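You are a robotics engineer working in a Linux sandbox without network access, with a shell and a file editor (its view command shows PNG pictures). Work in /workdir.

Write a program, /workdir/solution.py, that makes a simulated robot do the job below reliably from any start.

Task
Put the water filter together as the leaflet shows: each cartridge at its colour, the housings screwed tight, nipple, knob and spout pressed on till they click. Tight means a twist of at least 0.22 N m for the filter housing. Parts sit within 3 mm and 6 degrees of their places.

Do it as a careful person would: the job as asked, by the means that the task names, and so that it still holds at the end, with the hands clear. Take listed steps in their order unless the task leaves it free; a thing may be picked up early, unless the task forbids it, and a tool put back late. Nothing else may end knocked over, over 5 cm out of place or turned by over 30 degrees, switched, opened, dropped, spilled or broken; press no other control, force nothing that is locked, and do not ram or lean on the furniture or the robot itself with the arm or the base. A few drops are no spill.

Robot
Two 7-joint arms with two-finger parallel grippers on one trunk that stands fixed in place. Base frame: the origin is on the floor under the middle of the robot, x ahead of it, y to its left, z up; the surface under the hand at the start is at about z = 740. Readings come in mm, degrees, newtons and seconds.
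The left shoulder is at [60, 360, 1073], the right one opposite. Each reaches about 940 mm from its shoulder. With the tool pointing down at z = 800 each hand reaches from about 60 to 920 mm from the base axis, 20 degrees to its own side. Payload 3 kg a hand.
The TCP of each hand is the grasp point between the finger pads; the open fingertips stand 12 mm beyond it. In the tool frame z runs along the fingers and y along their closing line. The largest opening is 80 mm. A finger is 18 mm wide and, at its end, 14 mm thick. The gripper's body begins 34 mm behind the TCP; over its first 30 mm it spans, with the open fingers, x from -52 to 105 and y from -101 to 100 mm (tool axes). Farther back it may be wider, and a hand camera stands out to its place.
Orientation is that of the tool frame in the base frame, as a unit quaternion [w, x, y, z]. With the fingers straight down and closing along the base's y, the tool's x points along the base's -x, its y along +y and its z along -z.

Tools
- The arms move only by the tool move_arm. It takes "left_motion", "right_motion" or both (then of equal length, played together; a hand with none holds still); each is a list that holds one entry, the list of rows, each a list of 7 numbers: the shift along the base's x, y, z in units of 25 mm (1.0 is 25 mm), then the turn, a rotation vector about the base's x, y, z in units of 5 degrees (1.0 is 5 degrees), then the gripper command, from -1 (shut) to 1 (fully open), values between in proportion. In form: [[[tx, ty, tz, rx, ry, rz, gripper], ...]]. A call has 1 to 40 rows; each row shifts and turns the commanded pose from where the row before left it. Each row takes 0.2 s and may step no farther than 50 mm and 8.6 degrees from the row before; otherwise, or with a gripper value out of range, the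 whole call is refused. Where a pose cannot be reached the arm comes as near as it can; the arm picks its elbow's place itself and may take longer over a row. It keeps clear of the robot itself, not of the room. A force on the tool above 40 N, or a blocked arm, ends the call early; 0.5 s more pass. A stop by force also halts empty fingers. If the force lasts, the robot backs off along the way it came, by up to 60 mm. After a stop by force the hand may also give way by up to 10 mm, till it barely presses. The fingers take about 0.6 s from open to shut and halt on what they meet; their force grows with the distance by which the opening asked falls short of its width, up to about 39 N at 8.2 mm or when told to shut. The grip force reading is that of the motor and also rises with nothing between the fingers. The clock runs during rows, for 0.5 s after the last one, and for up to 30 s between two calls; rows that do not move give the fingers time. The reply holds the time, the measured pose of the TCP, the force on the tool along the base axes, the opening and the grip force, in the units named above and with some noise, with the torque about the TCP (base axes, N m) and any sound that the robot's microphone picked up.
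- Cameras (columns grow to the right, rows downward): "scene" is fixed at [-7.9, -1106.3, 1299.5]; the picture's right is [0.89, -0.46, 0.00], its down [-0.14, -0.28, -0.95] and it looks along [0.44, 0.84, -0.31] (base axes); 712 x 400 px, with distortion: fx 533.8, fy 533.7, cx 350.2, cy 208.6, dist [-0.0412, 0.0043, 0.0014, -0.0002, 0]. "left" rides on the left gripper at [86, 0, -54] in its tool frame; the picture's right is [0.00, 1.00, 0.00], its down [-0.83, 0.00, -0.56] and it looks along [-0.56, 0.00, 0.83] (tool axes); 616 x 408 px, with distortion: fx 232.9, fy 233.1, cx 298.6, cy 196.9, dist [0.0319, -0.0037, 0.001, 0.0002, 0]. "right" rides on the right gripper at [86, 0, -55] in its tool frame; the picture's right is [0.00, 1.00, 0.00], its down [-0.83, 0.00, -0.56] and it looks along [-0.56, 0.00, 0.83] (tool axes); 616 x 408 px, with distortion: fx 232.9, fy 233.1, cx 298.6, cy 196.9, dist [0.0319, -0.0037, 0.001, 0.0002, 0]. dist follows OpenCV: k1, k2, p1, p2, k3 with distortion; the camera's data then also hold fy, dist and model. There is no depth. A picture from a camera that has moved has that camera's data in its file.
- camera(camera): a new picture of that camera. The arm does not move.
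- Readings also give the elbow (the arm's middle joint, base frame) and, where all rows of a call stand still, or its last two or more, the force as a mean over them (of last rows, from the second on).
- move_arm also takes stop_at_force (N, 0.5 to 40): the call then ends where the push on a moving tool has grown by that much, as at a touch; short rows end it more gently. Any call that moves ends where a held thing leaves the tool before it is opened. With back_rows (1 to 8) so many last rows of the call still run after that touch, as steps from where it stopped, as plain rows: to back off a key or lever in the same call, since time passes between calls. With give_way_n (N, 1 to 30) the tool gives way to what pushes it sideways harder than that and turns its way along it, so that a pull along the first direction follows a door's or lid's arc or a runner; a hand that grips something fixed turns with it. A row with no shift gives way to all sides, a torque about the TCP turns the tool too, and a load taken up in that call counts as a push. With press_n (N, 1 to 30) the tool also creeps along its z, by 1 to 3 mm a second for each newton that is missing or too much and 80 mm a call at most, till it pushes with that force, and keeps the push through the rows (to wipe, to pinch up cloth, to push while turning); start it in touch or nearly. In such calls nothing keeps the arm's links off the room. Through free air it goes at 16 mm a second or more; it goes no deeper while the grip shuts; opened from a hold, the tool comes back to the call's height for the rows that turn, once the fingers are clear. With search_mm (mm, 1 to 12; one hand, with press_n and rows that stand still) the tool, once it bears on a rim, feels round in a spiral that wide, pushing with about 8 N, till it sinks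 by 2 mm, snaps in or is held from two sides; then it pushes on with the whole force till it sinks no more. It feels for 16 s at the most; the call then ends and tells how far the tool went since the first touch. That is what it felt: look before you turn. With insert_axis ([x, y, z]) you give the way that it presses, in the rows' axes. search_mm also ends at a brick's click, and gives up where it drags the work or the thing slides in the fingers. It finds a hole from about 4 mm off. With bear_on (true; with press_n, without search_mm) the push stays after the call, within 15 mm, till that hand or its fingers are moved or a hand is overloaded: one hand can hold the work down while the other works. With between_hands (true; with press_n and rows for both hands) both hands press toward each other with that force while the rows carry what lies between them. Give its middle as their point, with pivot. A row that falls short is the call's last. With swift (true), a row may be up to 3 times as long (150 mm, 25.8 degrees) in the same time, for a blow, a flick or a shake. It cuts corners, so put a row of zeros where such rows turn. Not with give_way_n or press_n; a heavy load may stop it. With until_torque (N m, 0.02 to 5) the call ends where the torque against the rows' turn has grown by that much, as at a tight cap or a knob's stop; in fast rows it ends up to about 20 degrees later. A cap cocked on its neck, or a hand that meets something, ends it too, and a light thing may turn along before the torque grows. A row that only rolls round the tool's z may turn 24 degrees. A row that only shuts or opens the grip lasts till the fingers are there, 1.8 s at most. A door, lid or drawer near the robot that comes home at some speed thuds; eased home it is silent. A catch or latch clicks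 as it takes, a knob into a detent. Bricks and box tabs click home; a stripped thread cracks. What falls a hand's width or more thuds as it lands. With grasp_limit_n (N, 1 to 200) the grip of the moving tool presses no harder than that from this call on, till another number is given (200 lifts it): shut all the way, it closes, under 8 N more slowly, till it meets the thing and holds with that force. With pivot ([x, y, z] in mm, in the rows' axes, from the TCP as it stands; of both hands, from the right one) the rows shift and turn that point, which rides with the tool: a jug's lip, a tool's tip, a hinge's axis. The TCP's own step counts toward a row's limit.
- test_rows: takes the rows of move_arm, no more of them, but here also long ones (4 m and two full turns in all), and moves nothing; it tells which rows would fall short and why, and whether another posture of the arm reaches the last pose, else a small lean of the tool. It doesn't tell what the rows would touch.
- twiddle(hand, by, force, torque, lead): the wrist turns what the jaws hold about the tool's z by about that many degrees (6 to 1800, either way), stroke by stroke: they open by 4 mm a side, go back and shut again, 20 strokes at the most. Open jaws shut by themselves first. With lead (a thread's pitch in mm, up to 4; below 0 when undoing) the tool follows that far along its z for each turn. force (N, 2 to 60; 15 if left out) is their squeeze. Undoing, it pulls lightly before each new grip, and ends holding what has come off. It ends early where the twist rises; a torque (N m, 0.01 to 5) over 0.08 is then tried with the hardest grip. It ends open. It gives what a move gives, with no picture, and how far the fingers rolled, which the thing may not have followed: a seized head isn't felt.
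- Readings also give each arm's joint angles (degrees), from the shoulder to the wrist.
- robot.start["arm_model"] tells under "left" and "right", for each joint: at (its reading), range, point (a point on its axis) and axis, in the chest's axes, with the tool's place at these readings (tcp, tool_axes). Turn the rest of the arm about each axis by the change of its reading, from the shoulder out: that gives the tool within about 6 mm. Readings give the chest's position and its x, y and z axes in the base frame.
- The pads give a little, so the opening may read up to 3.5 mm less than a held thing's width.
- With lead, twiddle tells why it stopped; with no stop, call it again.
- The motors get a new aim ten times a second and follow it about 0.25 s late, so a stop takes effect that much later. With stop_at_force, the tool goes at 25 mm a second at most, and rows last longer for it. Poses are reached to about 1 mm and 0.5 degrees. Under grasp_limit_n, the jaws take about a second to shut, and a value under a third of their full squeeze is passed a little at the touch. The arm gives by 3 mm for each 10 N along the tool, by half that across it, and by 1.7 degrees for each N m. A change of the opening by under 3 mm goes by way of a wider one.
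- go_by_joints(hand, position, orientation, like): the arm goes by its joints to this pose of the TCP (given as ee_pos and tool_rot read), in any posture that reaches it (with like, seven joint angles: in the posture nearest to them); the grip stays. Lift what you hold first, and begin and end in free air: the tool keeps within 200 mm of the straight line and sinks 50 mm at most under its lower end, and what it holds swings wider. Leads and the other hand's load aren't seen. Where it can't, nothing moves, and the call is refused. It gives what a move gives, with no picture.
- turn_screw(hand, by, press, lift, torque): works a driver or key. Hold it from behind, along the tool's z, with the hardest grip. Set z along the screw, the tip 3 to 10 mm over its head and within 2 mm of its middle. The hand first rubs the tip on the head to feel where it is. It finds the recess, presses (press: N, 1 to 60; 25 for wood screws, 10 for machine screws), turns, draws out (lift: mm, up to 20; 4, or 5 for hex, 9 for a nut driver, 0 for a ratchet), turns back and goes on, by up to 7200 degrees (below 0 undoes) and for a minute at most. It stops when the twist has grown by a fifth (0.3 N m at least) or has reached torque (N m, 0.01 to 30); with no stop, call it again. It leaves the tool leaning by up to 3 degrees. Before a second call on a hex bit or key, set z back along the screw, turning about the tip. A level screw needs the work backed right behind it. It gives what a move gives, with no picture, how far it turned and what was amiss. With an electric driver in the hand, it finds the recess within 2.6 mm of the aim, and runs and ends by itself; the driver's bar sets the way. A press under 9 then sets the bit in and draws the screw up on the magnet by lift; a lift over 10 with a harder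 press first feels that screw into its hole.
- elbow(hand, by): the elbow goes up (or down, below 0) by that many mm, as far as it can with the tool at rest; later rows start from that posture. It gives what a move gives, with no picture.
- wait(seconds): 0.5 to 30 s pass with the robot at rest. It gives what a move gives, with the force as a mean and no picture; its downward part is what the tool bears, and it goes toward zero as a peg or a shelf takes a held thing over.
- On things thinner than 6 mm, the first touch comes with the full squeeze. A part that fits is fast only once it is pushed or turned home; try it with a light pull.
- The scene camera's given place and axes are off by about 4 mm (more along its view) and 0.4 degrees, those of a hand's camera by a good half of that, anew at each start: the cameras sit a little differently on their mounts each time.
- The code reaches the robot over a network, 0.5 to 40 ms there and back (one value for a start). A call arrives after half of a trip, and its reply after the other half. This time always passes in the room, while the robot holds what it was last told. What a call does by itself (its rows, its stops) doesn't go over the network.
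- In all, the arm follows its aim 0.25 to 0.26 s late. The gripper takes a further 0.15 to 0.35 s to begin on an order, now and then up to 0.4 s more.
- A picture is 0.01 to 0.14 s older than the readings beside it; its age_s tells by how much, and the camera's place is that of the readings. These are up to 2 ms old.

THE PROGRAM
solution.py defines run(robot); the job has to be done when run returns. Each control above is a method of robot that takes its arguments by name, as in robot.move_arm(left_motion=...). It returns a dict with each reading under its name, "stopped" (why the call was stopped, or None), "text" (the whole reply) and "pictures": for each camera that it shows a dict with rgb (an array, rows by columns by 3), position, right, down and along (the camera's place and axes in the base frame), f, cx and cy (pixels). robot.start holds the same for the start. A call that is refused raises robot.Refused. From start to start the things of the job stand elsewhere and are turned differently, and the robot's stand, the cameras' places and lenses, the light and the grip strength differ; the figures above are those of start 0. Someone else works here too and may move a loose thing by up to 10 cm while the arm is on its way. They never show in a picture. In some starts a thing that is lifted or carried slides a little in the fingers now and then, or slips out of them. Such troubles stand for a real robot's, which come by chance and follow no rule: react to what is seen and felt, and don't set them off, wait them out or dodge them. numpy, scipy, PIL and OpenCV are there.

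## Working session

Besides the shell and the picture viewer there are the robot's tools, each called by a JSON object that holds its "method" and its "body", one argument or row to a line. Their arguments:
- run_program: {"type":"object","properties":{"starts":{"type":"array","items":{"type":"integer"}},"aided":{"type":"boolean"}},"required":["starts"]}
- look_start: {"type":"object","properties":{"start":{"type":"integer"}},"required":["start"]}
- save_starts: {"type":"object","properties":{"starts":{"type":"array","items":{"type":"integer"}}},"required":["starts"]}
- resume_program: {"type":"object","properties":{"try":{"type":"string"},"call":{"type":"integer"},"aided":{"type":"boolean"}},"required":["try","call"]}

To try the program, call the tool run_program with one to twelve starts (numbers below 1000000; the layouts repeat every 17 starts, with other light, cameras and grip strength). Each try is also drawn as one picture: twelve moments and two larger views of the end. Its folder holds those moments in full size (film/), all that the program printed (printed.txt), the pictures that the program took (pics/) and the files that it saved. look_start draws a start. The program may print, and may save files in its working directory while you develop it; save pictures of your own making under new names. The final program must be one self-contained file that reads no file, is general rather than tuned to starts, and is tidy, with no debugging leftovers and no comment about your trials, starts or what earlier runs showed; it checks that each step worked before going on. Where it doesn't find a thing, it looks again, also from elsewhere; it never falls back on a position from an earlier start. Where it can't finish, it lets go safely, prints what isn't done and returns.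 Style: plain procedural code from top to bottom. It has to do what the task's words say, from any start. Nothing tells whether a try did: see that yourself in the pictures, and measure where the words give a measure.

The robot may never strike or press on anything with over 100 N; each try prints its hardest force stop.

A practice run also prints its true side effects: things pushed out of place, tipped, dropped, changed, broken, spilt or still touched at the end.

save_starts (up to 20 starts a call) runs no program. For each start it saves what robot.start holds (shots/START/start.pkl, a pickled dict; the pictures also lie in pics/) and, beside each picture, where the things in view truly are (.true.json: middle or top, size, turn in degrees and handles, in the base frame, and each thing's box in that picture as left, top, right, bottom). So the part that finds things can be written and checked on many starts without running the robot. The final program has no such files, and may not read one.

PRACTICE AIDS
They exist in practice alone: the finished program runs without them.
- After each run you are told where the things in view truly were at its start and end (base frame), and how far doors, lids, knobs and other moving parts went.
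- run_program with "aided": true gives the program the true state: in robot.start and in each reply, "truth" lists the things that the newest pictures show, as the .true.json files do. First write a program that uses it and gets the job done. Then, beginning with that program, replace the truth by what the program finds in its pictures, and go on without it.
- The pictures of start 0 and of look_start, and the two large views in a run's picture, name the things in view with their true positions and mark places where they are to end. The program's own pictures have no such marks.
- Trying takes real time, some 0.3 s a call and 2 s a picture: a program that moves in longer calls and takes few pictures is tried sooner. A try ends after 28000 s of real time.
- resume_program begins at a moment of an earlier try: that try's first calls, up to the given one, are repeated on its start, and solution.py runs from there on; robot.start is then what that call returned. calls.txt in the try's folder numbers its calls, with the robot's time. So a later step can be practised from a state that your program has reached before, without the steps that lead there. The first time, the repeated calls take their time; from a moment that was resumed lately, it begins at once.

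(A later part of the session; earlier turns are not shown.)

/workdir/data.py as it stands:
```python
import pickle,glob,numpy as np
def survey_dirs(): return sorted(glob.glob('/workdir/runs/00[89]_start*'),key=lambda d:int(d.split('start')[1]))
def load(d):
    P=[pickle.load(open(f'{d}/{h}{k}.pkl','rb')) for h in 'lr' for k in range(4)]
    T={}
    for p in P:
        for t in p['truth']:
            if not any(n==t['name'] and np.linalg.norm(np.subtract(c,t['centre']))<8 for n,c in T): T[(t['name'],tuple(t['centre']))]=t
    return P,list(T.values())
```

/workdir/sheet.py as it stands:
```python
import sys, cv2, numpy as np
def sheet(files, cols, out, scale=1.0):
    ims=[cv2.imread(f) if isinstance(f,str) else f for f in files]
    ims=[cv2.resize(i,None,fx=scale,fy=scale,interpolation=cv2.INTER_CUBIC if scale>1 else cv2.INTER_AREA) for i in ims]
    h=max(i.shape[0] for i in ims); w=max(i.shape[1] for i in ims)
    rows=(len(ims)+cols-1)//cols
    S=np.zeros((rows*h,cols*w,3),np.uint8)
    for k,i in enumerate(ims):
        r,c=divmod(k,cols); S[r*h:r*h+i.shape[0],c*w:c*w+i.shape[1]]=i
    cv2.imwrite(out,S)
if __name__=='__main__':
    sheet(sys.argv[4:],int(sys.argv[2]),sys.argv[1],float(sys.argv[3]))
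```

```bash
cd /workdir; cat src/d_plan.py
```

```text
# ---------------------------------------------------------------- planning
# A tool pose is (place, axes). A hold is a tool pose in the frame of the part that it grips.

UPPER_ARM, FOREARM, FULL_STRETCH = 326.6, 392.8, 712.0
SPINS = np.arange(0, 360, 10)
NO_PLAN = dict(cost=np.inf)
SLACK = 16

# For each part: its width between the pads, the squeeze, the heights on its axis at which it may be
# gripped, and the largest slant between its axis and the fingers with which it is put in place.
GRIPS = {
    'ring': dict(width=55, squeeze=25, heights=[10.5], slant=0),
    'housing': dict(width=54, squeeze=200, heights=[117, 63, 11], slant=0),
    'nipple': dict(width=22, squeeze=200, heights=[17], slant=45),
    'knob': dict(width=28, squeeze=200, heights=[15], slant=45),
    'spout': dict(width=11, squeeze=200, heights=[151, 95, 60, 130], slant=45),
}
GRIPS.update({name: dict(width=35, squeeze=200, heights=[86, 52], slant=45) for name in CARTRIDGES})
shoulders = {}
# The tool poses at which something went wrong, so that others are tried.
mishaps = {hand: [] for hand in HANDS}


def balls(boxes, radius):
    """The centres of balls that fill boxes."""
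    return np.vstack([lattice(*(np.linspace(a + radius, b - radius, 1 + int(np.ceil((b - a - 2 * radius) / radius / 1.5)))
                                for a, b in zip(low, high))) for low, high in boxes])


FINGER_BALLS, BODY_BALLS = balls(FINGER, 4), balls(BODY, 12)


def posture(hand, place, axes):
    """For tool poses, with the elbow up: the wrist's middle, its hinge, the forearm's direction, and the
    angles by which the wrist is bent and twisted."""
    fingers = axes[..., 2]
    out = unit((place - 207 * fingers - shoulders[hand]) * vec(1, 1, 0))
    for _ in range(3):
        wrist = place - 207 * fingers - 88 * out
        span = wrist - shoulders[hand]
        ahead = unit(span * vec(1, 1, 0))
        cosine = (norm(span) ** 2 + FOREARM ** 2 - UPPER_ARM ** 2) / (2 * norm(span) * FOREARM)
        dip = (np.arccos(np.clip(cosine, -1, 1)) - np.arcsin(unit(span)[..., 2]) + np.radians(12))[..., None]
        forearm = ahead * np.cos(dip) - UP * np.sin(dip)
        hinge = np.cross(forearm, fingers)
        hinge = unit(hinge * np.sign(np.sum(hinge * np.cross(UP, ahead), -1) + 0.3 * norm(hinge))[..., None]
                     + 0.1 * np.cross(UP, ahead))
        out = unit(np.cross(fingers, hinge))
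    bend = np.degrees(np.arctan2(np.sum(forearm * out, -1), np.sum(forearm * fingers, -1)))
    twist = np.degrees(np.arctan2(-np.sum(axes[..., 1] * out, -1), -np.sum(axes[..., 0] * out, -1)))
    return wrist, hinge, forearm, bend, wrapped(twist + 45 * SIDES[hand])


def hand_balls(hand, place, axes, openings):
    """The hand and the wrist at many tool poses as groups of balls: their centres and their radius with a margin."""
    fingers = np.vstack([side for opening in openings for side in both_fingers(FINGER_BALLS, opening)])
    groups = [(local @ axes.transpose(0, 2, 1) + place[:, None], radius)
              for local, radius in ((FLANGE, 56), (BODY_BALLS, 18), (fingers, 4))]
    wrist, hinge, forearm, _, _ = posture(hand, place, axes)
    links = [wrist + k * hinge for k in (-75, 0, 75)] + [wrist + k * hinge - 90 * forearm for k in (-50, 50)]
    return [(np.stack(links, 1), 75)] + groups


def pose_costs(hand, place, axes, openings, others, part=None, lift=60):
    """How awkward each tool pose is, coming straight down to it: infinite if out of reach or touching something."""
    cost = (norm(swing(-UP, axes[..., 2])) / 30) ** 2 + 8 * axes[:, 2, 1] ** 2
    cost += (np.maximum(45 - axes[:, 2] @ CAMERA_PLACE, 0) / 14) ** 2
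    for failed_place, failed_axes in mishaps[hand]:
        cost += 3 * (norm(place - failed_place) < 15) * (np.einsum('hij,ij->h', axes, failed_axes) > 2.8)
    cost[(axes[:, 2, 2] > -0.2) | (place[:, 1] * SIDES[hand] < -420)] = np.inf
    for height in (0, lift):
        wrist, _, _, bend, twist = posture(hand, place + height * UP, axes)
        stretch = norm(wrist - shoulders[hand])
        cost += (np.maximum(stretch - 680, 0) / 30) ** 2 + (np.maximum(24 - bend, 0) / 8) ** 2 + (twist / 150) ** 4
        cost[(stretch > FULL_STRETCH) | (stretch < 260) | (bend < 0) | (bend > 150) | (abs(twist) > 150)] = np.inf
    alive = np.flatnonzero(np.isfinite(cost))
    for batch in np.array_split(alive, 1 + len(alive) // 500) if len(alive) else ():
        cost[batch] += crowding(hand, place[batch], axes[batch], openings, others, part)
    return cost


def crowding(hand, place, axes, openings, others, part):
    """How close the hand comes to things on its way down to each pose: infinite if it touches one.

    It arrives wide open. Only a spout overhangs, so the rest matters at the two ends of the last stretch alone.
    """
    low, high = hand_balls(hand, place, axes, openings), hand_balls(hand, place, axes, (openings[-1], 80))
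    free = np.all([centres[..., 2].min(1) - radius > TABLE + 0.5 for centres, radius in low], 0)
    cost = np.zeros(len(place))
    for other in sorted(others, key=lambda other: other['kind'] == 'spout'):
        room = np.full(len(place), 24.0)
        for height in (0, 25, 55, 85, 115, 145) if other['kind'] == 'spout' else (0, 55):
            sunk = dict(other, pos=other['pos'] - height * UP)
            room[free] = np.minimum(room[free], room_around(low if height < 50 else high, [sunk], 24, free))
            free &= room > 0.5
        cost += 3 * (1 - room / 24) ** 2 * (other['kind'] != 'board')
    for height in () if part is None else (0,) if 'in_socket' in part else (0, 25, 55):
        slim = [(centres, max(radius - 4, 1.5)) for centres, radius in low]
        free[free] = room_around(slim, [dict(part, pos=part['pos'] - height * UP)], 1, free) > 0
    return np.where(free, cost, np.inf)


def room_around(groups, items, limit, rows=slice(None)):
    """For rows of balls, how far the nearest of them stays from the things, up to a limit."""
    return np.min([gap(centres[rows], items, limit + radius).min(1) - radius for centres, radius in groups], 0)


def styles_of(kind):
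    """The ways to grip a part: slant of the fingers to its axis, height on it, and how far the pads stay back."""
    slants = [0] if kind == 'ring' else range(-135, 136, 15)
    backs = {'ring': (0, 2.5), 'spout': (0, 3, 6, 8.5)}.get(kind, (0, 2.5, 6))
    return [(slant, height, back) for slant in slants for height in GRIPS[kind]['heights'] for back in backs
            if height == GRIPS[kind]['heights'][0] or abs(slant) >= 60]


def hold_of(style, spin):
    slant, height, back = style
    axes = turn(np.multiply.outer(spin, UP)) @ turn((0, slant, 0)) @ DOWN
    return height * UP - back * axes[..., 2], axes


def tool_pose(part, hold):
    return hold[0] @ part['rot'].T + part['pos'], part['rot'] @ hold[1]


def hold_costs(hand, part, others):
    """How awkward it is to grip a part or to let go of it, for each style and each spin round its axis."""
    kind, grip, on_seat = part['kind'], GRIPS[part['kind']], 'seat' in part
    styles = styles_of(kind)
    slant, height, back = np.array(styles).T[..., None]
    costs = back / 5 + (height != grip['heights'][0]) + (slant != 0) * (1.0 if on_seat else 0.2) + np.zeros(len(SPINS))
    costs += np.where(on_seat & (abs(slant) > grip['slant']), np.inf, 0)
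    if kind == 'spout':
        askew = abs(SPINS % 180 - 90)
        at_bend = np.where(askew <= 30, (askew / 15) ** 2 + 6 * (abs(SPINS - 90) < 15), np.inf)
        costs += np.where(height == grip['heights'][0], at_bend, 0)
    if kind == 'ring' and on_seat:
        part = dict(part, pos=part['pos'] + 2.5 * UP)
    place, axes = (np.array(column) for column in zip(*(tool_pose(part, hold_of(style, SPINS)) for style in styles)))
    allowed = np.isfinite(costs)
    costs[allowed] += pose_costs(hand, place[allowed], axes[allowed], (grip['width'], grip['width'] + SLACK), others, part,
                                 135 if kind == 'housing' and on_seat else 60)
    return costs


def squared_up(part):
    """The same round part, with its y axis level, so that the fingers can close level across it."""
    if part['kind'] == 'spout':
        return part
    return dict(part, rot=turn(heading(part['rot'][:, 2]) * UP) @ turn((0, tilt_of(part), 0)))


def station(part, others, lean=0):
    """A pose of a part with the costs of taking it from there and of leaving it there, perhaps leaning."""
    part = squared_up(part)
    take = {hand: hold_costs(hand, part, others) for hand in HANDS}
    if not lean:
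        return dict(part=part, take=take, left_as=part, leave=take)
    leaning = rested(part['kind'], middle_of(part), part['rot'] @ turn((0, lean, 0)), others)
    return dict(part=part, take=take, left_as=leaning, leave={hand: hold_costs(hand, leaning, others) for hand in HANDS})


def rested(kind, spot, rot, others):
    """A part that rests with its middle over a spot."""
    pos = spot - rot[:, 2] * height_of(kind) / 2
    pos[2] = level_at(spot, others) - underside(kind, rot)
    return thing(kind, pos, rot)


def carry_plan(source, target):
    """The cheapest way for one hand to take a part from one station to another."""
    kind, plans = source['part']['kind'], []
    for hand in HANDS:
        spin_apart = abs(wrapped(SPINS[:, None] - SPINS + heading(source['part']['rot'][:, 1])
                                 - heading(target['left_as']['rot'][:, 1])))
        turning = np.where(SPINS[:, None] == SPINS, 0, np.inf) if kind == 'spout' else spin_apart / 300
        total = source['take'][hand][:, :, None] + target['leave'][hand][:, None, :] + turning
        style, first, last = np.unravel_index(total.argmin(), total.shape)
        goal = dict(target['left_as'], rot=target['left_as']['rot'] @ turn((SPINS[last] - SPINS[first]) * UP))
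        stays = norm((goal['pos'] - source['part']['pos'])[:2]) < 5
        plans.append(dict(cost=total.min() + stays * (-10 if 'seat' in goal else 3), hand=hand, part=source['part'], goal=goal,
                          hold=hold_of(styles_of(kind)[style], SPINS[first]), opening=GRIPS[kind]['width'] + SLACK))
    return min(plans, key=cost_of)


def cost_of(plan):
    return plan['cost']


def free_spots(others, radius, count):
    """Level places on or between the boards with room round them, the roomiest first and well apart."""
    corners = [corners_of(item)[:, :2] for item in others if item['kind'] in ('base', 'board')]
    hull = cv2.convexHull(np.vstack(corners).astype(np.float32))
    spots = lattice(np.arange(380, 860, 15), np.arange(-600, 601, 15), [0])
    inside = np.array([cv2.pointPolygonTest(hull, (x, y), True) for x, y, _ in spots])
    spots[:, 2] = level_at(spots, others)
    level = (level_at(spots[:, None] + circle(radius + 8, 0, 12), others) == spots[:, 2:]).all(1)
    room = gap(spots + 12 * UP, [item for item in others if item['kind'] != 'board'], 150)
    merit = np.where(level & (inside > radius + 15) & (room > radius + 14), room + np.minimum(inside, 80), -np.inf)
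    merit -= abs(spots[:, 1]) / 4
    chosen = []
    while len(chosen) < count and np.isfinite(merit.max()):
        chosen.append(spots[merit.argmax()])
        merit[norm(spots - chosen[-1]) < 70] = -np.inf
    return chosen


def sources_of(part, others):
    """The stations from which a loose part can be taken. A cartridge is alike at both ends."""
    if part['kind'] in CARTRIDGES and tilt_of(part) > 40:
        return [station(part, others), station(reversed_part(part), others)]
    return [station(part, others)]


def stopovers(kind, others, lying):
    """Stations at which a part can be set down to be gripped anew. The spout can only stand in its socket."""
    lean = 20 if kind in ('knob', 'nipple') else 0
    if kind == 'spout' and not lying:
        stops = [station(thing(kind, point_of(socket, *SOCKET), turn(yaw * UP)), others)
                 for socket in others if socket['kind'] == 'socket' for yaw in range(0, 360, 30)]
        return [dict(stop, left_as=part, leave={hand: hold_costs(hand, part, others) for hand in HANDS})
                for stop in stops for part in [dict(stop['part'], in_socket=True)]]
    if not lying:
        return [station(rested(kind, spot, turn(yaw * UP) @ turn((0, 0.01, 0)), others), others, tilt)
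                for k, spot in enumerate(free_spots(others, GRIPS[kind]['width'] / 2, 12))
                for yaw, tilt in [(0, 0)] + [(yaw, lean) for yaw in range(0, 360, 90) if lean and k < 3]]
    return [station(rested(kind, spot, turn(yaw * UP) @ turn((0, 90, 0)) @ turn(spin * UP), others), others, lean)
            for spot in free_spots(others, height_of(kind) / 2 + 5, 3) if kind != 'ring'
            for yaw in range(0, 360, 45) for spin in ((0, 180) if kind == 'spout' else (0,))]


def roundabout_plan(sources, targets, others):
    """The first leg of the cheapest way to a seat on which the part is set down once or twice."""
    kind, stops, plan = sources[0]['part']['kind'], [], NO_PLAN
    for lying in (False, True):
        stops += stopovers(kind, others, lying)
        onward = [min(carry_plan(stop, target)['cost'] for target in targets) for stop in stops]
        for _ in range(2):
            for source in sources:
                for stop, rest in zip(stops, onward):
                    leg = carry_plan(source, stop)
                    plan = min(plan, dict(leg, cost=leg['cost'] + rest + 6), key=cost_of)
            if np.isfinite(plan['cost']):
                return plan
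            onward = [min([own] + [carry_plan(stop, then)['cost'] + rest + 6 for then, rest in zip(stops, onward)
                                   if np.isfinite(rest)]) for stop, own in zip(stops, onward)]
    return plan


def rescue_plan(part, others):
    """A plan to pinch a part anyhow, where no proper grip will do, and to let it down in the open."""
    kind, plans = part['kind'], []
    leans = np.vstack([np.zeros(3), circle(17, 0, 6)[:-1], circle(34, 0, 10)[:-1]])
    ways = (turn(leans)[:, None] @ turn(np.outer(range(0, 360, 15), UP)) @ DOWN).reshape(-1, 3, 3)
    for slack in (10, 22, 38):
        for middle, frame, half, _, _ in SHAPES[kind]['solids'][::3 if kind == 'ring' else 1]:
            count, opening = 1 + int(half[2] / 12), min(2 * half[0] + slack, 80)
            along, back, way = lattice(np.linspace(-1, 1, count) * half[2] * (1 - 1 / count), (0, 4, 8), range(len(ways))).T
            core, axes = (middle + np.outer(along, frame[:, 2])) @ part['rot'].T + part['pos'], ways[way.astype(int)]
            place = core - back[:, None] * axes[..., 2]
            unsafe = back / 2 + norm(core - middle_of(part)) / 30 + 25 * (axes[..., 1] @ part['rot'] @ frame[:, 2]) ** 2
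            for hand in HANDS:
                cost = pose_costs(hand, place, axes, (opening - 9, opening), others, part) + unsafe
                best = cost.argmin()
                plans.append(dict(cost=cost[best], hand=hand, part=part, opening=opening, anyhow=True,
                                  hold=((place[best] - part['pos']) @ part['rot'], part['rot'].T @ axes[best])))
        for plan in sorted((plan for plan in plans if np.isfinite(plan['cost'])), key=cost_of):
            goals = [rested(kind, spot, turn(yaw * UP) @ part['rot'], others)
                     for spot in free_spots(others, 50, 4) for yaw in range(0, 360, 45)]
            place, axes = (np.array(column) for column in zip(*(tool_pose(goal, plan['hold']) for goal in goals)))
            cost = pose_costs(plan['hand'], place + 10 * UP, axes, (plan['opening'],), others) + np.arange(len(goals)) // 8
            if np.isfinite(cost.min()):
                return dict(plan, goal=goals[cost.argmin()], loose=part)
    return None


def blocks(item, seat):
    """Whether a loose part is in the way of a part that comes down on a seat."""
    return gap(skin_of(item) - np.arange(0, 130, 4)[:, None, None] * UP, [seat], 3).min() < 2


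def plan_step(seats, things):
    """The next carry toward filling one of the seats, or None. A part that is in the way is moved aside."""
    def without(item):
        return [other for other in things if other is not item]

    def best_plan(part, others, direct):
        sources = sources_of(part, others)
        targets = [station(seat, others) for seat in seats if seat['kind'] == part['kind']
                   and not any(blocks(item, seat) for item in loose if item is not part)]
        if direct or not targets or not any(np.isfinite(cost).any() for source in sources for cost in source['take'].values()):
            plan = min((carry_plan(source, target) for source in sources for target in targets), key=cost_of, default=NO_PLAN)
        else:
            plan = roundabout_plan(sources, targets, others)
        by_base = gap(skin_of(part), [item for item in things if item['kind'] == 'base'], 30).min() < 20
        return dict(plan, loose=part, cost=plan['cost'] - 15 * by_base)

    loose = [item for item in things if item['kind'] in GRIPS and 'seat' not in item]
    wanted = [part for part in loose if any(seat['kind'] == part['kind'] for seat in seats)]
    plan = NO_PLAN
    for direct in (True, False):
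        for part in wanted:
            if direct or plan['cost'] > 22:
                plan = min(plan, best_plan(part, without(part), direct), key=cost_of)
    if np.isfinite(plan['cost']):
        return plan
    busy = wanted + [seat for seat in seats if any(part['kind'] == seat['kind'] for part in wanted)]
    distances = [min((norm(middle_of(item) - middle_of(other)) for other in busy if other is not item), default=np.inf)
                 for item in loose]
    for k in np.argsort(distances):
        others = without(loose[k])
        stops = [stop for stop in stopovers(loose[k]['kind'], others, False)
                 if min(norm(middle_of(stop['part']) - middle_of(item)) for item in busy) > max(150, distances[k] + 40)
                 ] if distances[k] < 190 else []
        plan = min((carry_plan(source, stop) for source in sources_of(loose[k], others) for stop in stops), key=cost_of, default=NO_PLAN)
        if np.isfinite(plan['cost']):
            return dict(plan, loose=loose[k])
    stuck = [item for item in loose if any(blocks(item, seat) for seat in seats)] or wanted
    return next(filter(None, (rescue_plan(part, without(part)) for part in stuck)), None)


def steer(hand, pose):
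    """A tool pose as six numbers that can be blended: its place, its lean, and its yaw within the wrist's range."""
    place, axes = pose
    lean = swing(-UP, axes[:, 2])
    expected = heading(place - shoulders[hand]) + posture(hand, place, axes)[4] - 45 * SIDES[hand]
    return np.r_[place, lean[:2], expected + wrapped(heading(turn(-lean) @ -axes[:, 0]) - expected)]


def blend(hand, poses, stride=45.0, least=1):
    """The places and axes, in steps that fit into a row each, of a way through some tool poses."""
    marks = [steer(hand, pose) for pose in poses]
    way = [marks[0]]
    for a, b in zip(marks, marks[1:]):
        count = int(np.ceil(max(least, norm((b - a)[:3]) / stride, (norm((b - a)[3:5]) + abs(b - a)[5]) / 8.4)))
        way += list(np.linspace(a, b, count + 1)[1:])
    way = np.array(way)
    return way[:, :3], turn(way[:, 3:] * vec(1, 1, 0)) @ turn(way[:, 3:] * UP) @ DOWN


def route(hand, start, end, things, load=None):
    """Tool poses that lead up, across and down, no higher than it takes to clear everything."""
    def raised(pose, height):
        place = vec(*pose[0][:2], max(height, pose[0][2]))
        excess = norm(posture(hand, place, pose[1])[0] - shoulders[hand]) - FULL_STRETCH
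        return place - max(excess, 0) * 1.1 * unit((place - shoulders[hand]) * vec(1, 1, 0)), pose[1]

    for height in np.arange(min(start[0][2], end[0][2], 1100), 1161, 20):
        poses = [raised(start, height), raised(end, height)]
        places, axes = blend(hand, poses, 20)
        groups = hand_balls(hand, places, axes, (20, 80))
        if load is not None:
            groups.append((load @ axes.transpose(0, 2, 1) + places[:, None], 4))
        lowest = min(centres[..., 2].min() - radius for centres, radius in groups)
        if lowest > TABLE + 20 and room_around(groups, things, 20).min() > 15:
            break
    return poses + [end]
```

```bash
cd /workdir; cat src/f_job.py; cat dbg.py; cat ctx.sh
```

```text
# ---------------------------------------------------------------- handling a part

# How far above its seat a part meets what it goes over.
MOUTHS = {'ring': 14, 'housing': 9, 'socket': 27, **dict.fromkeys(CARTRIDGES, 16), **dict.fromkeys(PINS, 14)}
TIGHT = 0.33
PITCH = 3
IN_FINGERS = (0.25, 0.1, 0.2, 0.3, 1, 1)


def is_held(plan):
    opening = readings[plan['hand'] + '_opening']
    fits = opening > 1.5 if 'anyhow' in plan else abs(opening - GRIPS[plan['part']['kind']]['width']) < 7
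    return openings[plan['hand']] == 0 and fits


def check_held(plan):
    if not is_held(plan):
        raise Setback(f"the {plan['part']['kind']} is not in the fingers")


def held_part(plan):
    place, axes = pose_of(plan['hand'])
    rot = axes @ plan['hold'][1].T
    return thing(plan['part']['kind'], place - rot @ plan['hold'][0], rot)


def height_over(plan, goal):
    return held_part(plan)['pos'][2] - goal['pos'][2]


def load_of(plan):
    """Points on the held part, in the tool frame."""
    return (SHAPES[plan['part']['kind']]['skin'] - plan['hold'][0]) @ plan['hold'][1]


def grip(robot, plan):
    """Goes to a loose part, makes sure that it and its neighbours are still there, and grips it."""
    hand, loose, kind = plan['hand'], plan['loose'], plan['loose']['kind']
    take_turn(robot, hand)
    travel(robot, hand, above(tool_pose(plan['part'], plan['hold']), 60))
    fitted, view = look_closely(robot, hand, loose)
    for item in things:
        if item['kind'] in GRIPS and plan['wary'] and norm(item['pos'] - loose['pos']) < 250 and seems_gone(item, [view]):
            raise Setback(f"the {item['kind']} is no longer where it was")
    change = fitted['rot'] @ loose['rot'].T
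    plan['part'] = thing(kind, fitted['pos'] + change @ (plan['part']['pos'] - loose['pos']), change @ plan['part']['rot'])
    pose = tool_pose(plan['part'], plan['hold'])
    openings[hand] = plan['opening']
    go(robot, {hand: [above(pose, 50)]})
    if feel(robot, hand, -45, 5, 6):
        raise Setback(f'the hand touched something on its way to the {kind}')
    align(robot, hand, pose, pose[0], 1)
    set_fingers(robot, hand, 0, GRIPS[kind]['squeeze'])
    check_held(plan)
    forget(loose)


def release(robot, plan):
    """Lets go and lifts the hand. The fingertips first come off the deck round a ring, or out from under the gooseneck."""
    hand, kind = plan['hand'], plan['part']['kind']
    if kind == 'ring':
        go(robot, {hand: [above(pose_of(hand), 1.5)]})
    set_fingers(robot, hand, plan['opening'])
    place, axes = pose_of(hand)
    clear = place - axes[:, 2] * 40 * (kind == 'spout' and axes[2, 2] > -0.6), axes
    go(robot, {hand: [clear, above(clear, 55)]}, 14)


def check_grip(robot, plan):
    """Looks how the part lies in the fingers, where it may have swung or slid the way that was down."""
    check_held(plan)
    view, (place, axes), held = look(robot, plan['hand']), pose_of(plan['hand']), held_part(plan)
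    was_up = held['rot'] @ plan['part']['rot'][2]
    shifts = [aside * np.cross(axes[:, 1], was_up) for aside in (0, -3.5, 3.5)]
    shifts += [-drop * up for up in [UP, was_up][:1 + (was_up[2] < 0.9)] for drop in range(2, 17, 2)]
    guesses = []
    for shift in shifts:
        for angle in (0, -7, 7, -14, 14) if 'seat' in plan['goal'] or 'in_socket' in plan['goal'] else (0,):
            part = dict(held)
            displace(part, np.r_[shift, angle * axes[:, 1]], place, np.eye(3))
            part = fit(part, [view], things, IN_FINGERS, (7, 4, 2), place, axes)
            evidence = (part['match'] - 0.3) * min(part['seen'] / 0.6, 1)
            guesses.append((evidence - 0.04 * norm(np.r_[shift, 3 * angle]) ** 0.4, part))
    part = max(guesses, key=lambda guess: guess[0])[1]
    if part['match'] < 0.25:
        raise Setback(f"the {part['kind']} lies askew in the fingers")
    plan['hold'] = (place - part['pos']) @ part['rot'], part['rot'].T @ axes
    return view


def set_down(robot, plan, goal):
    """Puts the held part down on a free spot."""
    hand, kind = plan['hand'], goal['kind']
    spare = 40 * ('anyhow' in plan)
    travel(robot, hand, above(tool_pose(goal, plan['hold']), 40 + spare), load_of(plan) + spare * UP)
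    if goal is plan['goal'] and not spare:
        check_grip(robot, plan)
    align(robot, hand, above(tool_pose(goal, plan['hold']), 33 + spare), goal['pos'] + (33 + spare) * UP, 1)
    if not feel(robot, hand, -25 - spare, 3, 4):
        feel(robot, hand, -22, 1, 3)
    release(robot, plan)
    if spare:
        raise Setback(f'the {kind} was pulled out of a tight spot')
    axis = goal['rot'][:, 2]
    rest = swing(axis, UP if axis[2] > 0.7 else unit(axis * vec(1, 1, 0)))
    things.append(rested(kind, middle_of(goal), turn(rest) @ goal['rot'], things))


def aim(robot, plan, height):
    """Looks at the held part and its seat or socket together, and brings the part to a height right over that."""
    goal, base = plan['goal'], the_base()
    spin = base['rot'].T @ goal['rot']
    view = check_grip(robot, plan)
    if 'seat' in goal:
        follow_base(view, held_part(plan))
        goal.update(seated(goal['seat'], base), rot=base['rot'] @ spin)
    else:
        socket = fit(of_kind('socket')[0], [view], [held_part(plan)], CLOSE_BY[:5] + (0.01,))
        goal['pos'] = point_of(socket, *SOCKET)
    align(robot, plan['hand'], above(tool_pose(goal, plan['hold']), height), goal['pos'] + height * UP, 0.55)


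def lower_onto_seat(robot, plan):
    """Lowers the held part over its boss, spigot or pin, or into the socket, feeling round if it lands on top."""
    hand, goal, kind = plan['hand'], plan['goal'], plan['goal']['kind']
    mouth = MOUTHS[kind if 'seat' in goal else 'socket']
    over = height_of(CARTRIDGES[0]) * (kind == 'housing')
    travel(robot, hand, above(tool_pose(goal, plan['hold']), mouth + over + 22), load_of(plan))
    if over:
        aim(robot, plan, mouth + over + 8)
        if feel(robot, hand, -20, 2, 4) or feel(robot, hand, mouth + 15 - height_over(plan, goal), 5, 5):
            raise Setback('the housing did not go over the cartridge')
    for _ in range(3):
        aim(robot, plan, mouth + 4)
        feel(robot, hand, -mouth - 12, 1, 7)
        check_held(plan)
        if height_over(plan, goal) > mouth - (1 if over else 6):
            play(robot, {hand: np.repeat(STILL, 4, 0)}, press_n=8, search_mm=4, insert_axis=[0, 0, -1])
        if height_over(plan, goal) < mouth - (0 if over else 6):
            return
        go(robot, {hand: [above(pose_of(hand), 18)]}, 6)
    raise Setback(f'the {kind} did not go onto its seat')


def is_fast(robot, plan):
    """Tries the held part with a light pull."""
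    return bool(feel(robot, plan['hand'], 5, 0.4, 3.5)) and is_held(plan)


def click_home(robot, plan):
    for force in (12, 20, 28):
        feel(robot, plan['hand'], -6 - force / 2, 0.7, force)
        if is_fast(robot, plan):
            return
    raise Setback(f"the {plan['goal']['kind']} did not click home")


def screw_tight(robot, plan, started):
    """Lets the housing settle on its thread and screws it down. Takes it in hand again if it jams or doesn't bite."""
    hand = plan['hand']
    set_fingers(robot, hand, 70)
    cap = point_of(plan['goal'], 0, 0, GRIPS['housing']['heights'][0] + 7)
    align(robot, hand, (cap, turn(heading(-pose_of(hand)[1][:, 0]) * UP) @ DOWN), cap, 0.55)
    stopped = note(robot.twiddle(hand=hand, by=1080, force=30, torque=TIGHT, lead=PITCH))
    tight, turned = 'torque' in (stopped or ''), abs(readings.get('fingers rolled', 0))
    if tight and (started or turned > 500):
        return
    if tight:
        note(robot.twiddle(hand=hand, by=-turned - 180, force=40, lead=-PITCH))
    set_fingers(robot, hand, 0)
    raise Setback('the housing did not screw down')


def carry(robot, plan):
    """Takes a part to its seat and fastens it there, or to the spot from which it is to be gripped anew."""
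    hand, goal, kind = plan['hand'], plan['goal'], plan['goal']['kind']
    grip(robot, plan)
    started = norm((goal['pos'] - plan['part']['pos'])[:2]) < 5 and is_fast(robot, plan)
    if not started:
        if feel(robot, hand, 32, 4, 10):
            raise Setback(f'the {kind} did not come up')
        if 'seat' not in goal and 'in_socket' not in goal:
            set_down(robot, plan, goal)
            return
        lower_onto_seat(robot, plan)
    if 'in_socket' in goal:
        release(robot, plan)
        things.append(thing(kind, goal['pos'], goal['rot']))
        return
    if kind == 'housing':
        screw_tight(robot, plan, started)
    if kind in PINS:
        click_home(robot, plan)
    release(robot, plan)
    view = look(robot, hand)
    follow_base(view, goal)
    part, home = fit_on_seat(goal['seat'], [view]), seated(goal['seat'], the_base())
    if part['match'] < 0.3 or norm(part['pos'] - home['pos']) > 3 or tilt_of(part) > 5:
        raise Setback(f'the {kind} does not look right on its seat')
    filled.append(goal['seat'])
    things.append(home)


def back_out(robot, plan):
    """After a setback, puts a part that is still in the hand back where it was, and lifts the hand clear."""
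    hand = plan['hand']
    mishaps[hand].append(tool_pose(plan['goal' if openings[hand] == 0 else 'part'], plan['hold']))
    try:
        if is_held(plan) and not is_fast(robot, plan):
            set_down(robot, plan, plan['part'])
    except (Setback, robot.Refused) as trouble:
        print('Could not put the part back:', trouble)
        if is_held(plan):
            feel(robot, hand, TABLE + 12 - pose_of(hand)[0][2], 3, 4)
    if openings[hand] == 0:
        set_fingers(robot, hand, readings[hand + '_opening'] + SLACK)
    feel(robot, hand, 50, 5, 15)


# ---------------------------------------------------------------- the job

def begin(robot):
    note(robot.start)
    things.clear()
    filled.clear()
    for hand in HANDS:
        shoulders[hand] = vec(*readings['chest position']) + vec(60, 360 * SIDES[hand], 0)
        cameras[hand].update(place=CAMERA_PLACE, axes=CAMERA_AXES, cast={})
        openings[hand] = 80
        mishaps[hand].clear()


def run(robot):
    begin(robot)
    setbacks, in_a_row, surveyed = 0, 0, False
    for _ in range(70):
        plan = None
        try:
            if not surveyed:
                survey(robot, setbacks)
            surveyed, seats = True, open_seats()
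            if not seats:
                break
            for part in [part for part in things if part['kind'] in [seat[0] for seat in seats] and needs_study(part)]:
                study(robot, part)
            plan = plan_step([seated(seat, the_base()) for seat in seats], things)
            if plan is None:
                raise Setback(f'no {seats[0][0]} was found that can be brought to its seat')
            plan['wary'] = in_a_row % 2 == 0
            carry(robot, plan)
            in_a_row, surveyed = 0, bool(open_seats())
        except (Setback, robot.Refused) as trouble:
            print('Looking again:', trouble)
            setbacks, in_a_row, surveyed = setbacks + 1, in_a_row + 1, False
            if plan:
                back_out(robot, plan)
            if in_a_row == 6:
                break
    for hand in HANDS:
        try:
            park(robot, hand)
        except (Setback, robot.Refused) as trouble:
            print('Could not park:', trouble)
    missing = [seat[0] for step in STEPS for seat in step if seat not in filled]
    print('Not done: ' + ', '.join(missing) if missing else 'The water filter is put together.')


# ======== development wrapper
import pickle as _pk, time as _time, traceback as _tb
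_L = open('log.txt', 'w', buffering=1)
_D = dict(n=0, pic=0, truth=None, t0=_time.time())
_KIND = {'filter base':'base','sealing ring':'ring','filter housing':'housing','hose nipple':'nipple','flow knob':'knob','swivel spout':'spout','parts board':'board'}
def _log(*a): print(*a, file=_L)
def _f(v, n=1): return '[' + ' '.join(f'{x:.{n}f}' for x in v) + ']'
def _true(item):
    T = [t for t in _D['truth'] or [] if _KIND.get(t['name'], t['name']) == item['kind']]
    if not T: return ''
    c = point_of(item, 0, -28 * (item['kind'] == 'spout'), height_of(item['kind']) / 2)
    t = min(T, key=lambda t: norm(c - t['centre']))
    return f" err{_f(c - t['centre'])} truetilt{t['tilt']} yaw{t['yaw']}"
def _it(i): return f"{i['kind'][:7]} {_f(i['pos'])} t{tilt_of(i):.1f} m{i.get('match',0):.2f} s{i.get('seen',0):.1f} sure{i.get('sure',0):.2f}" + _true(i)
class _Robot:
    def __init__(s, r): s.r = r; s.start = r.start; s.Refused = r.Refused
    def __getattr__(s, name):
        def call(**kw):
            drop = name == 'move_arm' and _D.pop('drop', False)
            if drop:
                key = 'left_motion' if 'left_motion' in kw else 'right_motion'; rows = kw[key][0]
                rows = rows[:max(3, min(len(rows) - 1, _RNG.randint(6, 17)))]
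                for r in rows[-3:]: r[6] = (GRIPS[_D['plan']['part']['kind']]['width'] + 10) / 40 - 1
                kw[key] = [rows]
            rep = getattr(s.r, name)(**kw); _D['n'] += 1
            if drop: rep['stopped'] = 'TESTDROP ' + _D['plan']['part']['kind']
            if name == 'camera':
                h = kw['camera']; _D['pic'] += 1; _D['truth'] = rep.get('truth')
                p = dict(rep['pictures'][h], truth=rep.get('truth'), hand=h, read={k: v for k, v in readings.items() if k not in ('pictures', 'truth')},
                         things=things, cameras=cameras, plan=_D.get('plan'), filled=filled)
                p['rgb'] = cv2.imencode('.png', np.asarray(p['rgb']))[1]
                _pk.dump(p, open(f"p{_D['pic']:03d}.pkl", 'wb')); _log(f"  #{_D['n']} pic {_D['pic']} {h}")
                return rep
            h = kw.get('hand') or ('left' if 'left_motion' in kw else 'right')
            o = {k: v for k, v in kw.items() if 'motion' not in k and k not in ('hand', 'insert_axis')}
            ex = ' | '.join(l.split('; the commanded')[0].replace('the force on the tool changed by as much as was asked', 'touch') for l in rep['text'].split('\n') if not l.startswith(('left_', 'right_', 'time', 'chest', 'left joints', 'right joints', 'stops so far')))
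            _log(f"    #{_D['n']} t{rep.get('time',0):.0f} {h[0]} {name if name != 'move_arm' else len(kw[h + '_motion'][0])} {' '.join(f'{k[:5]}={v}' for k, v in o.items())} p{_f(rep[h+'_ee_pos'])} F{_f(rep[h+'_wrist_force'],0)} o{rep[h+'_opening']} j{_f(rep[h+'_joint angles'],0)} e{rep[h+'_elbow'][2]:.0f} {ex}" if h + '_ee_pos' in rep else f"    #{_D['n']} {name} {rep['text']}")
            return rep
        return call
def _wrap(name, after=None, before=None):
    old = globals()[name]
    def new(*a, **k):
        if before: before(*a, **k)
        r = old(*a, **k)
        if after: after(r, *a, **k)
        return r
    globals()[name] = new
def _st(h, pose):
    s = steer(h, pose); return f"{_f(s[:3],0)} lean{np.hypot(*s[3:5]):.0f} yaw{s[5]:.0f}"
def _carry(robot, p):
    _D['plan'] = p; _D['fresh'] = True; _D['hold'] = p['hold']
    _pk.dump(dict(things=things, filled=filled, cameras=cameras, openings=openings), open(f"state{_D['n']}.pkl", 'wb'))
    _log(f"CARRY #{_D['n']} real{_time.time()-_D['t0']:.0f} {p['part']['kind']} {p['hand']} c{p['cost']:.1f} h{p['hold'][0][2]:.0f} {_st(p['hand'], tool_pose(p['part'], p['hold']))} -> {_st(p['hand'], tool_pose(p['goal'], p['hold']))} {p['goal'].get('seat','')}")
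def _grip(r, robot, p):
    h0, h1 = _D['hold'], p['hold']
    _log(f" inhand shift{_f((h0[0]-h1[0]) @ h0[1])} turn{_f(turn_of(h1[1].T @ h0[1]))} m{_D['best']:.2f}" + _true(held_part(p)))
def _fit(r, *a, **k): _D['fit'] = r; _D['best'] = max(_D.get('best', 0), r['match'])
_wrap('fit', _fit)
_wrap('carry', before=_carry)
_wrap('check_grip', _grip, lambda *a: _D.update(best=0))
_wrap('follow_base', lambda r, *a: _log(' base', _it(of_kind('base')[0]), f"h{heading(of_kind('base')[0]['rot'][:,0]):.1f}"))
_wrap('look_closely', lambda r, robot, hand, part: _log(' close', _it(r[0]), 'moved', _f(middle_of(r[0]) - middle_of(part))))
_wrap('fit_on_seat', lambda r, seat, v: (len(v) == 1 or r['sure'] > .25) and _log(' onseat', _it(r), 'off', _f(r['pos'] - seated(seat, the_base())['pos'])))
_wrap('survey', lambda r, *a: _log('SURVEY', len(filled), f"real{_time.time()-_D['t0']:.0f}", ' '.join('MISSING ' + k for k, c in COUNTS.items() if len(of_kind(k)) < c), ' | '.join(f"{i['kind'][:3]} {_f(i['pos'],0)} t{tilt_of(i):.0f} {i.get('sure',0):.2f}" for i in things if 'seat' not in i and i['kind'] in GRIPS)))
_RNG = np.random.RandomState(0); _dropped = {}
def _travel(robot, hand, pose, load=None):
    if load is not None and _D.get('fresh'):
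        _D['fresh'] = False; k = _D['plan']['part']['kind'].split()[-1]; p, most = _DROPS.get(k, (0, 0))
        if _dropped.get(k, 0) < most and _RNG.rand() < p: _dropped[k] = _dropped.get(k, 0) + 1; _D['drop'] = True
_wrap('travel', before=_travel)
_wrap('study', lambda r, robot, part: _log(' study', _it(part), _f(part['rot'][:, 2], 2)))
_print = print
def print(*a, **k):
    _print(*a, **k)
    if not k: _print('PRINT', *a, '| last fit', _it(_D['fit']) if 'fit' in _D else '', file=_L)
_run = run
def _resume(r, robot):
    _RNG.seed(int(np.asarray(robot.start['pictures']['left']['rgb']).sum()) % 100000 if robot.start.get('pictures') and 'left' in robot.start['pictures'] else 1)
    if _STATE:
        s = _pk.loads(_STATE); things.extend(s['things']); filled.extend(s['filled']); cameras.update(s['cameras']); openings.update(s['openings'])
_wrap('begin', _resume)
_count = [0]; _DROPS = {}
def _limit(*a):
    _count[0] += 1
    if _count[0] > _MAXSURVEY: raise SystemError('too many surveys')
_wrap('survey', before=_limit)
def run(robot):
    try: _run(_Robot(robot))
    except Exception: _log(_tb.format_exc()); _print(_tb.format_exc()[-600:])
#!/bin/bash
# ctx.sh run pattern before after
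grep -v "^    #" runs/$1/log.txt | grep -m${5:-1} "$2" -B$3 -A$4 | awk '/pic [0-9]/{printf "[%s]",$3; next}{print}' | cut -c1-${W:-330}
```

```bash
cd /workdir; for s in 36 37 38 41 43 44 45 46 48; do echo "=== $s"; grep -E "^(PRINT|CARRY)" runs/017_start$s/log.txt | cut -c1-110 | awk '{printf "%s\n",$0}' | grep -E "PRINT" | sed 's/PRINT Looking again: //; s/| last fit.*//' | uniq -c | tr '\n' ';' | sed 's/  */ /g'; echo; done; cat dev.py vw.py; cat ed.py
```

```text
=== 36
 1 a move was stopped: TESTDROP ring ; 1 a move was stopped: TESTDROP ceramic cartridge ; 1 a move was stopped: stopped in row 15 (left hand): the held thing left the tool; the comm; 1 a move was stopped: TESTDROP housing ; 6 the housing did not go over the cartridge ; 1 a move was stopped: TESTDROP knob ; 1 a move was stopped: TESTDROP spout ; 1 the spout was pulled out of a tight spot ; 1 the spout did not go onto its seat ; 1 the spout is no longer where it was ;
=== 37
 1 a move was stopped: TESTDROP sediment cartridge ; 1 a move was stopped: TESTDROP housing ; 1 a move was stopped: TESTDROP nipple ; 5 no nipple was found that can be brought to its seat ; 1 PRINT Not done: nipple, knob, spout ;
=== 38
 1 a move was stopped: TESTDROP ring ; 1 a move was stopped: TESTDROP carbon cartridge ; 1 a move was stopped: TESTDROP housing ; 1 a move was stopped: TESTDROP knob ; 1 a move was stopped: TESTDROP spout ; 1 the spout is no longer where it was ; 1 no spout was found that can be brought to its seat ; 1 the spout lies askew in the fingers ; 1 the spout was pulled out of a tight spot ; 1 PRINT The water filter is put together. ;
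=== 41
 1 a move was stopped: stopped in row 13 (left hand): the held thing left the tool; the comm; 1 the ring does not look right on its seat ; 1 a move was stopped: TESTDROP ring ; 1 a move was stopped: TESTDROP housing ; 5 the housing is no longer where it was ; 1 a move was stopped: TESTDROP nipple ; 1 a move was stopped: TESTDROP spout ; 4 the spout is no longer where it was ;
=== 43
 1 a move was stopped: TESTDROP ring ; 1 the sediment cartridge is no longer where it was ; 1 a move was stopped: TESTDROP carbon cartridge ; 1 a move was stopped: TESTDROP housing ; 1 a move was stopped: TESTDROP knob ; 1 a move was stopped: TESTDROP spout ; 2 the spout is no longer where it was ; 1 the spout was pulled out of a tight spot ; 1 the spout is no longer where it was ; 1 the spout was pulled out of a tight spot ; 1 PRINT Not done: spout ;
=== 44
 1 a move was stopped: TESTDROP ring ; 1 a move was stopped: TESTDROP ceramic cartridge ; 1 a move was stopped: TESTDROP nipple ; 1 a move was stopped: TESTDROP spout ; 1 no spout was found that can be brought to its seat ; 4 the spout is no longer where it was ; 1 PRINT Not done: spout ;
=== 45
 1 the ring does not look right on its seat ; 1 a move was stopped: TESTDROP housing ; 1 the knob is no longer where it was ; 1 a move was stopped: TESTDROP knob ; 1 a move was stopped: TESTDROP spout ; 1 PRINT The water filter is put together. ;
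=== 46
 1 a move was stopped: TESTDROP ring ; 1 the carbon cartridge does not look right on its seat ; 1 a move was stopped: TESTDROP carbon cartridge ; 1 a move was stopped: TESTDROP housing ; 1 a move was stopped: TESTDROP spout ; 1 no spout was found that can be brought to its seat ; 1 the spout did not come up ; 1 PRINT The water filter is put together. ;
=== 48
 1 a move was stopped: TESTDROP ring ; 1 a move was stopped: TESTDROP nipple ; 1 the nipple is no longer where it was ; 1 a move was stopped: stopped in row 14 (right hand): the held thing left the tool; the com; 1 the nipple is no longer where it was ; 1 a move was stopped: TESTDROP spout ; 2 no spout was found that can be brought to its seat ; 2 the spout is not in the fingers ; 1 no spout was found that can be brought to its seat ; 1 PRINT Not done: spout ;
import glob,pickle,time,types,sys,numpy as np,cv2
from data import *
from sheet import sheet
def source(): return ''.join(open(f).read() for f in sorted(glob.glob('/workdir/src/[a-z]_*.py')))
import os
with open(f'/workdir/main{os.getpid()}.tmp','w') as _o: _o.write(source())
os.replace(f'/workdir/main{os.getpid()}.tmp','/workdir/main.py')
import main as M
np.set_printoptions(precision=2,suppress=True,linewidth=170)
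def view(p):
    h=p['hand']; v=M.make_view(h,p,p['read'][h+'_ee_pos'],p['read'][h+'_opening']); v['truth']=p.get('truth'); return v
def reset():
    for h in M.HANDS: M.cameras[h].update(place=M.CAMERA_PLACE,axes=M.CAMERA_AXES,cast={})
KIND={'filter base':'base','sealing ring':'ring','filter housing':'housing','hose nipple':'nipple','flow knob':'knob','swivel spout':'spout','parts board':'board'}
def from_truth(t):
    k=KIND.get(t['name'],t['name']); R=M.turn((0,0,t['yaw'])); c=np.array(t['centre'],float)
    if k=='spout': c+=R@[0,28,0]
    c[2]=t['foot_top_z'][0]
    return M.thing(k,c,R)
def draw(v,items,s=1,others=None):
    im=cv2.resize(np.clip(v['image'],0,255).astype(np.uint8)[...,::-1],None,fx=s,fy=s,interpolation=cv2.INTER_CUBIC)
    fr=cv2.resize(v['free'].astype(np.uint8),im.shape[1::-1]); im[fr==0]=im[fr==0]*.75
    for it in items:
        X=M.visible_outline(v,it,items if others is None else others)[0]
        for u in M.to_pixels(v,X): cv2.circle(im,tuple(np.round(((u+.5)*s-.5)*16).astype(int).tolist()),10 if s<2 else 18,(0,255,0),-1,cv2.LINE_AA,4)
    return im[::-1,::-1].copy()
M.shoulders.update(left=M.vec(60,360,1073),right=M.vec(60,-360,1073))
def pic(run,n):
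    p=pickle.load(open(f'/workdir/runs/{run}/p{n:03d}.pkl','rb')); p['rgb']=cv2.imdecode(p['rgb'],1)
    for h in M.HANDS: M.cameras[h].update(p['cameras'][h])
    M.readings.update(p['read']); M.things[:]=p['things']; M.filled[:]=p['filled']
    return p,view(p)
def zoom(v,it,s=2,m=14,others=None):
    im=draw(v,[it],s,M.things if others is None else others)[::-1,::-1]
    U=M.to_pixels(v,M.visible_outline(v,it,[])[0]); lo=np.maximum(U.min(0)-m,0).astype(int)*s; hi=(U.max(0)+m).astype(int)*s
    return im[lo[1]:hi[1],lo[0]:hi[0]][::-1,::-1].copy()
def strip(ims,out='v/x.png'):
    h=max(i.shape[0] for i in ims); cv2.imwrite(out,np.hstack([cv2.copyMakeBorder(i,0,h-i.shape[0],0,4,0) for i in ims]))
from dev import *
run=sys.argv[1]; ns=list(map(int,sys.argv[2].split(','))); c=np.array(list(map(float,sys.argv[3].split(',')))); r=float(sys.argv[4]); ov=len(sys.argv)>5
ims=[]
for n in ns:
    p,v=pic(run,n); u=M.to_pixels(v,c); h=r*v['f']/((c-v['eye'])@v['axes'][:,2]); s=150/h
    im=draw(v,M.things,3)[::-1,::-1] if ov else cv2.resize(np.clip(v['image'],0,255).astype(np.uint8)[...,::-1],None,fx=3,fy=3,interpolation=cv2.INTER_CUBIC)
    A=np.array([[-s/3,0,150+s*u[0]],[0,-s/3,150+s*u[1]]]); ims.append(cv2.warpAffine(np.ascontiguousarray(im),A,(300,300)))
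rows=[np.hstack(ims[i:i+4]+[np.zeros((300,300,3),np.uint8)]*(4-len(ims[i:i+4]))*(len(ims)>4)) for i in range(0,len(ims),4)]
cv2.imwrite('v/x.png',np.vstack(rows))
print([(t['name'],t['centre'],t['tilt'],t['yaw']) for t in p['truth'] or [] if M.norm(t['centre']-c)<25])
import glob
def sub(old,new,count=1):
    hits=[f for f in sorted(glob.glob('/workdir/src/*.py')) if old in open(f).read()]
    assert len(hits)==1,(hits,old[:80])
    s=open(hits[0]).read(); assert count==0 or s.count(old)==count,(s.count(old),old[:80])
    open(hits[0],'w').write(s.replace(old,new))
def func(name,new):
    import re
    for f in sorted(glob.glob('/workdir/src/*.py')):
        s=open(f).read(); m=re.search(r'^def '+name+r'\(.*?(?=^\S|\Z)',s[:],re.S|re.M) if ('def '+name+'(') in s else None
        if m:
            a=m.start(); n=re.search(r'\n\n\n(?=\S)|\n*\Z',s[a:]); b=a+n.end()
            open(f,'w').write(s[:a]+(new.strip('\n')+'\n\n\n' if new.strip() else '')+s[b:]); return
    raise Exception(name)
```

```bash
cd /workdir; W=260 ./ctx.sh 017_start36 "did not go over" 8 0 3; echo ......; grep -n "did not go over" runs/017_start36/log.txt | head -3 | cut -c1-50
```

```text
 onseat housing [680.6 65.7 777.5] t0.2 m0.30 s3.6 sure0.26 err[-5.5 10.5 -2.5] truetilt9 yaw-176.0 off [0.0 -0.1 -0.0]
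SURVEY 7 real1026 MISSING housing hou [823 -132 748] t0 0.59 | nip [598 -133 748] t0 0.62 | spo [673 -295 748] t1 0.64 | kno [536 -165 740] t0 0.83
CARRY #332 real1026 housing right c3.4 h117 [823 -132 865] lean0 yaw13 -> [681 66 894] lean0 yaw7 ('housing', 0.0, 25.0, 37.0)
[105] close housing [823.7 -131.4 747.8] t0.0 m0.70 s0.8 sure0.44 err[-0.3 -0.4 -0.2] truetilt0 yaw97.0 moved [0.2 0.4 -0.0]
[106] inhand shift[0.1 -0.0 -0.3] turn[-0.1 -0.7 -0.0] m0.63 err[-0.2 -0.2 0.5] truetilt1 yaw92.0
 base base [694.9 86.1 740.5] t0.0 m0.55 s0.2 sure0.26 err[-2.1 -0.8 0.5] truetilt0 yaw141.0 h140.6
PRINT Looking again: the housing did not go over the cartridge | last fit base [696.5 85.1 740.5] t0.0 m0.42 s0.3 sure0.61 err[-0.5 -1.9 0.5] truetilt0 yaw141.0
--
[132] inhand shift[0.4 0.0 -0.1] turn[-0.4 0.4 -1.1] m0.73 err[-0.1 0.2 -1.0] truetilt1 yaw90.0
CARRY #408 real1204 housing right c1.3 h117 [710 -135 865] lean0 yaw83 -> [681 66 894] lean0 yaw88 ('housing', 0.0, 25.0, 37.0)
[133] close housing [710.0 -135.9 748.0] t0.0 m0.69 s0.8 sure0.53 err[0.0 -0.9 -0.0] truetilt0 yaw89.0 moved [0.0 -0.9 -0.0]
[134] inhand shift[0.2 -0.0 -0.1] turn[0.0 -0.1 -0.0] m0.71 err[-0.6 -1.0 -0.2] truetilt0 yaw93.0
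 base base [696.0 85.8 740.4] t0.0 m0.45 s0.4 sure0.22 err[-1.0 -1.2 0.4] truetilt0 yaw141.0 h141.6
PRINT Looking again: the housing did not go over the cartridge | last fit base [694.0 83.7 740.4] t0.0 m0.45 s0.4 sure0.62 err[-3.0 -3.3 0.4] truetilt0 yaw141.0
--
[158]SURVEY 7 real1380 MISSING housing hou [710 -137 747] t0 0.65 | nip [598 -133 748] t0 0.69 | spo [674 -296 748] t1 0.70 | kno [536 -165 740] t0 0.77
CARRY #470 real1380 housing right c1.4 h117 [710 -137 864] lean0 yaw120 -> [681 66 894] lean0 yaw151 ('housing', 0.0, 25.0, 37.0)
[159] close housing [709.8 -136.8 747.2] t0.0 m0.71 s0.8 sure0.52 err[-0.2 0.2 -0.8] truetilt0 yaw89.0 moved [-0.2 0.5 0.0]
[160] inhand shift[-0.3 -0.0 -0.5] turn[-0.0 -0.4 -0.0] m0.57 err[-0.3 0.7 -1.4] truetilt1 yaw119.0
 base base [696.0 86.1 740.4] t0.0 m0.72 s0.5 sure0.49 err[-1.0 -0.9 0.4] truetilt0 yaw141.0 h141.2
PRINT Looking again: the housing did not go over the cartridge | last fit base [696.0 86.1 740.4] t0.0 m0.72 s0.5 sure0.62 err[-1.0 -0.9 0.4] truetilt0 yaw141.0
......
427:PRINT Looking again: the housing did not go ov
514:PRINT Looking again: the housing did not go ov
581:PRINT Looking again: the housing did not go ov
```

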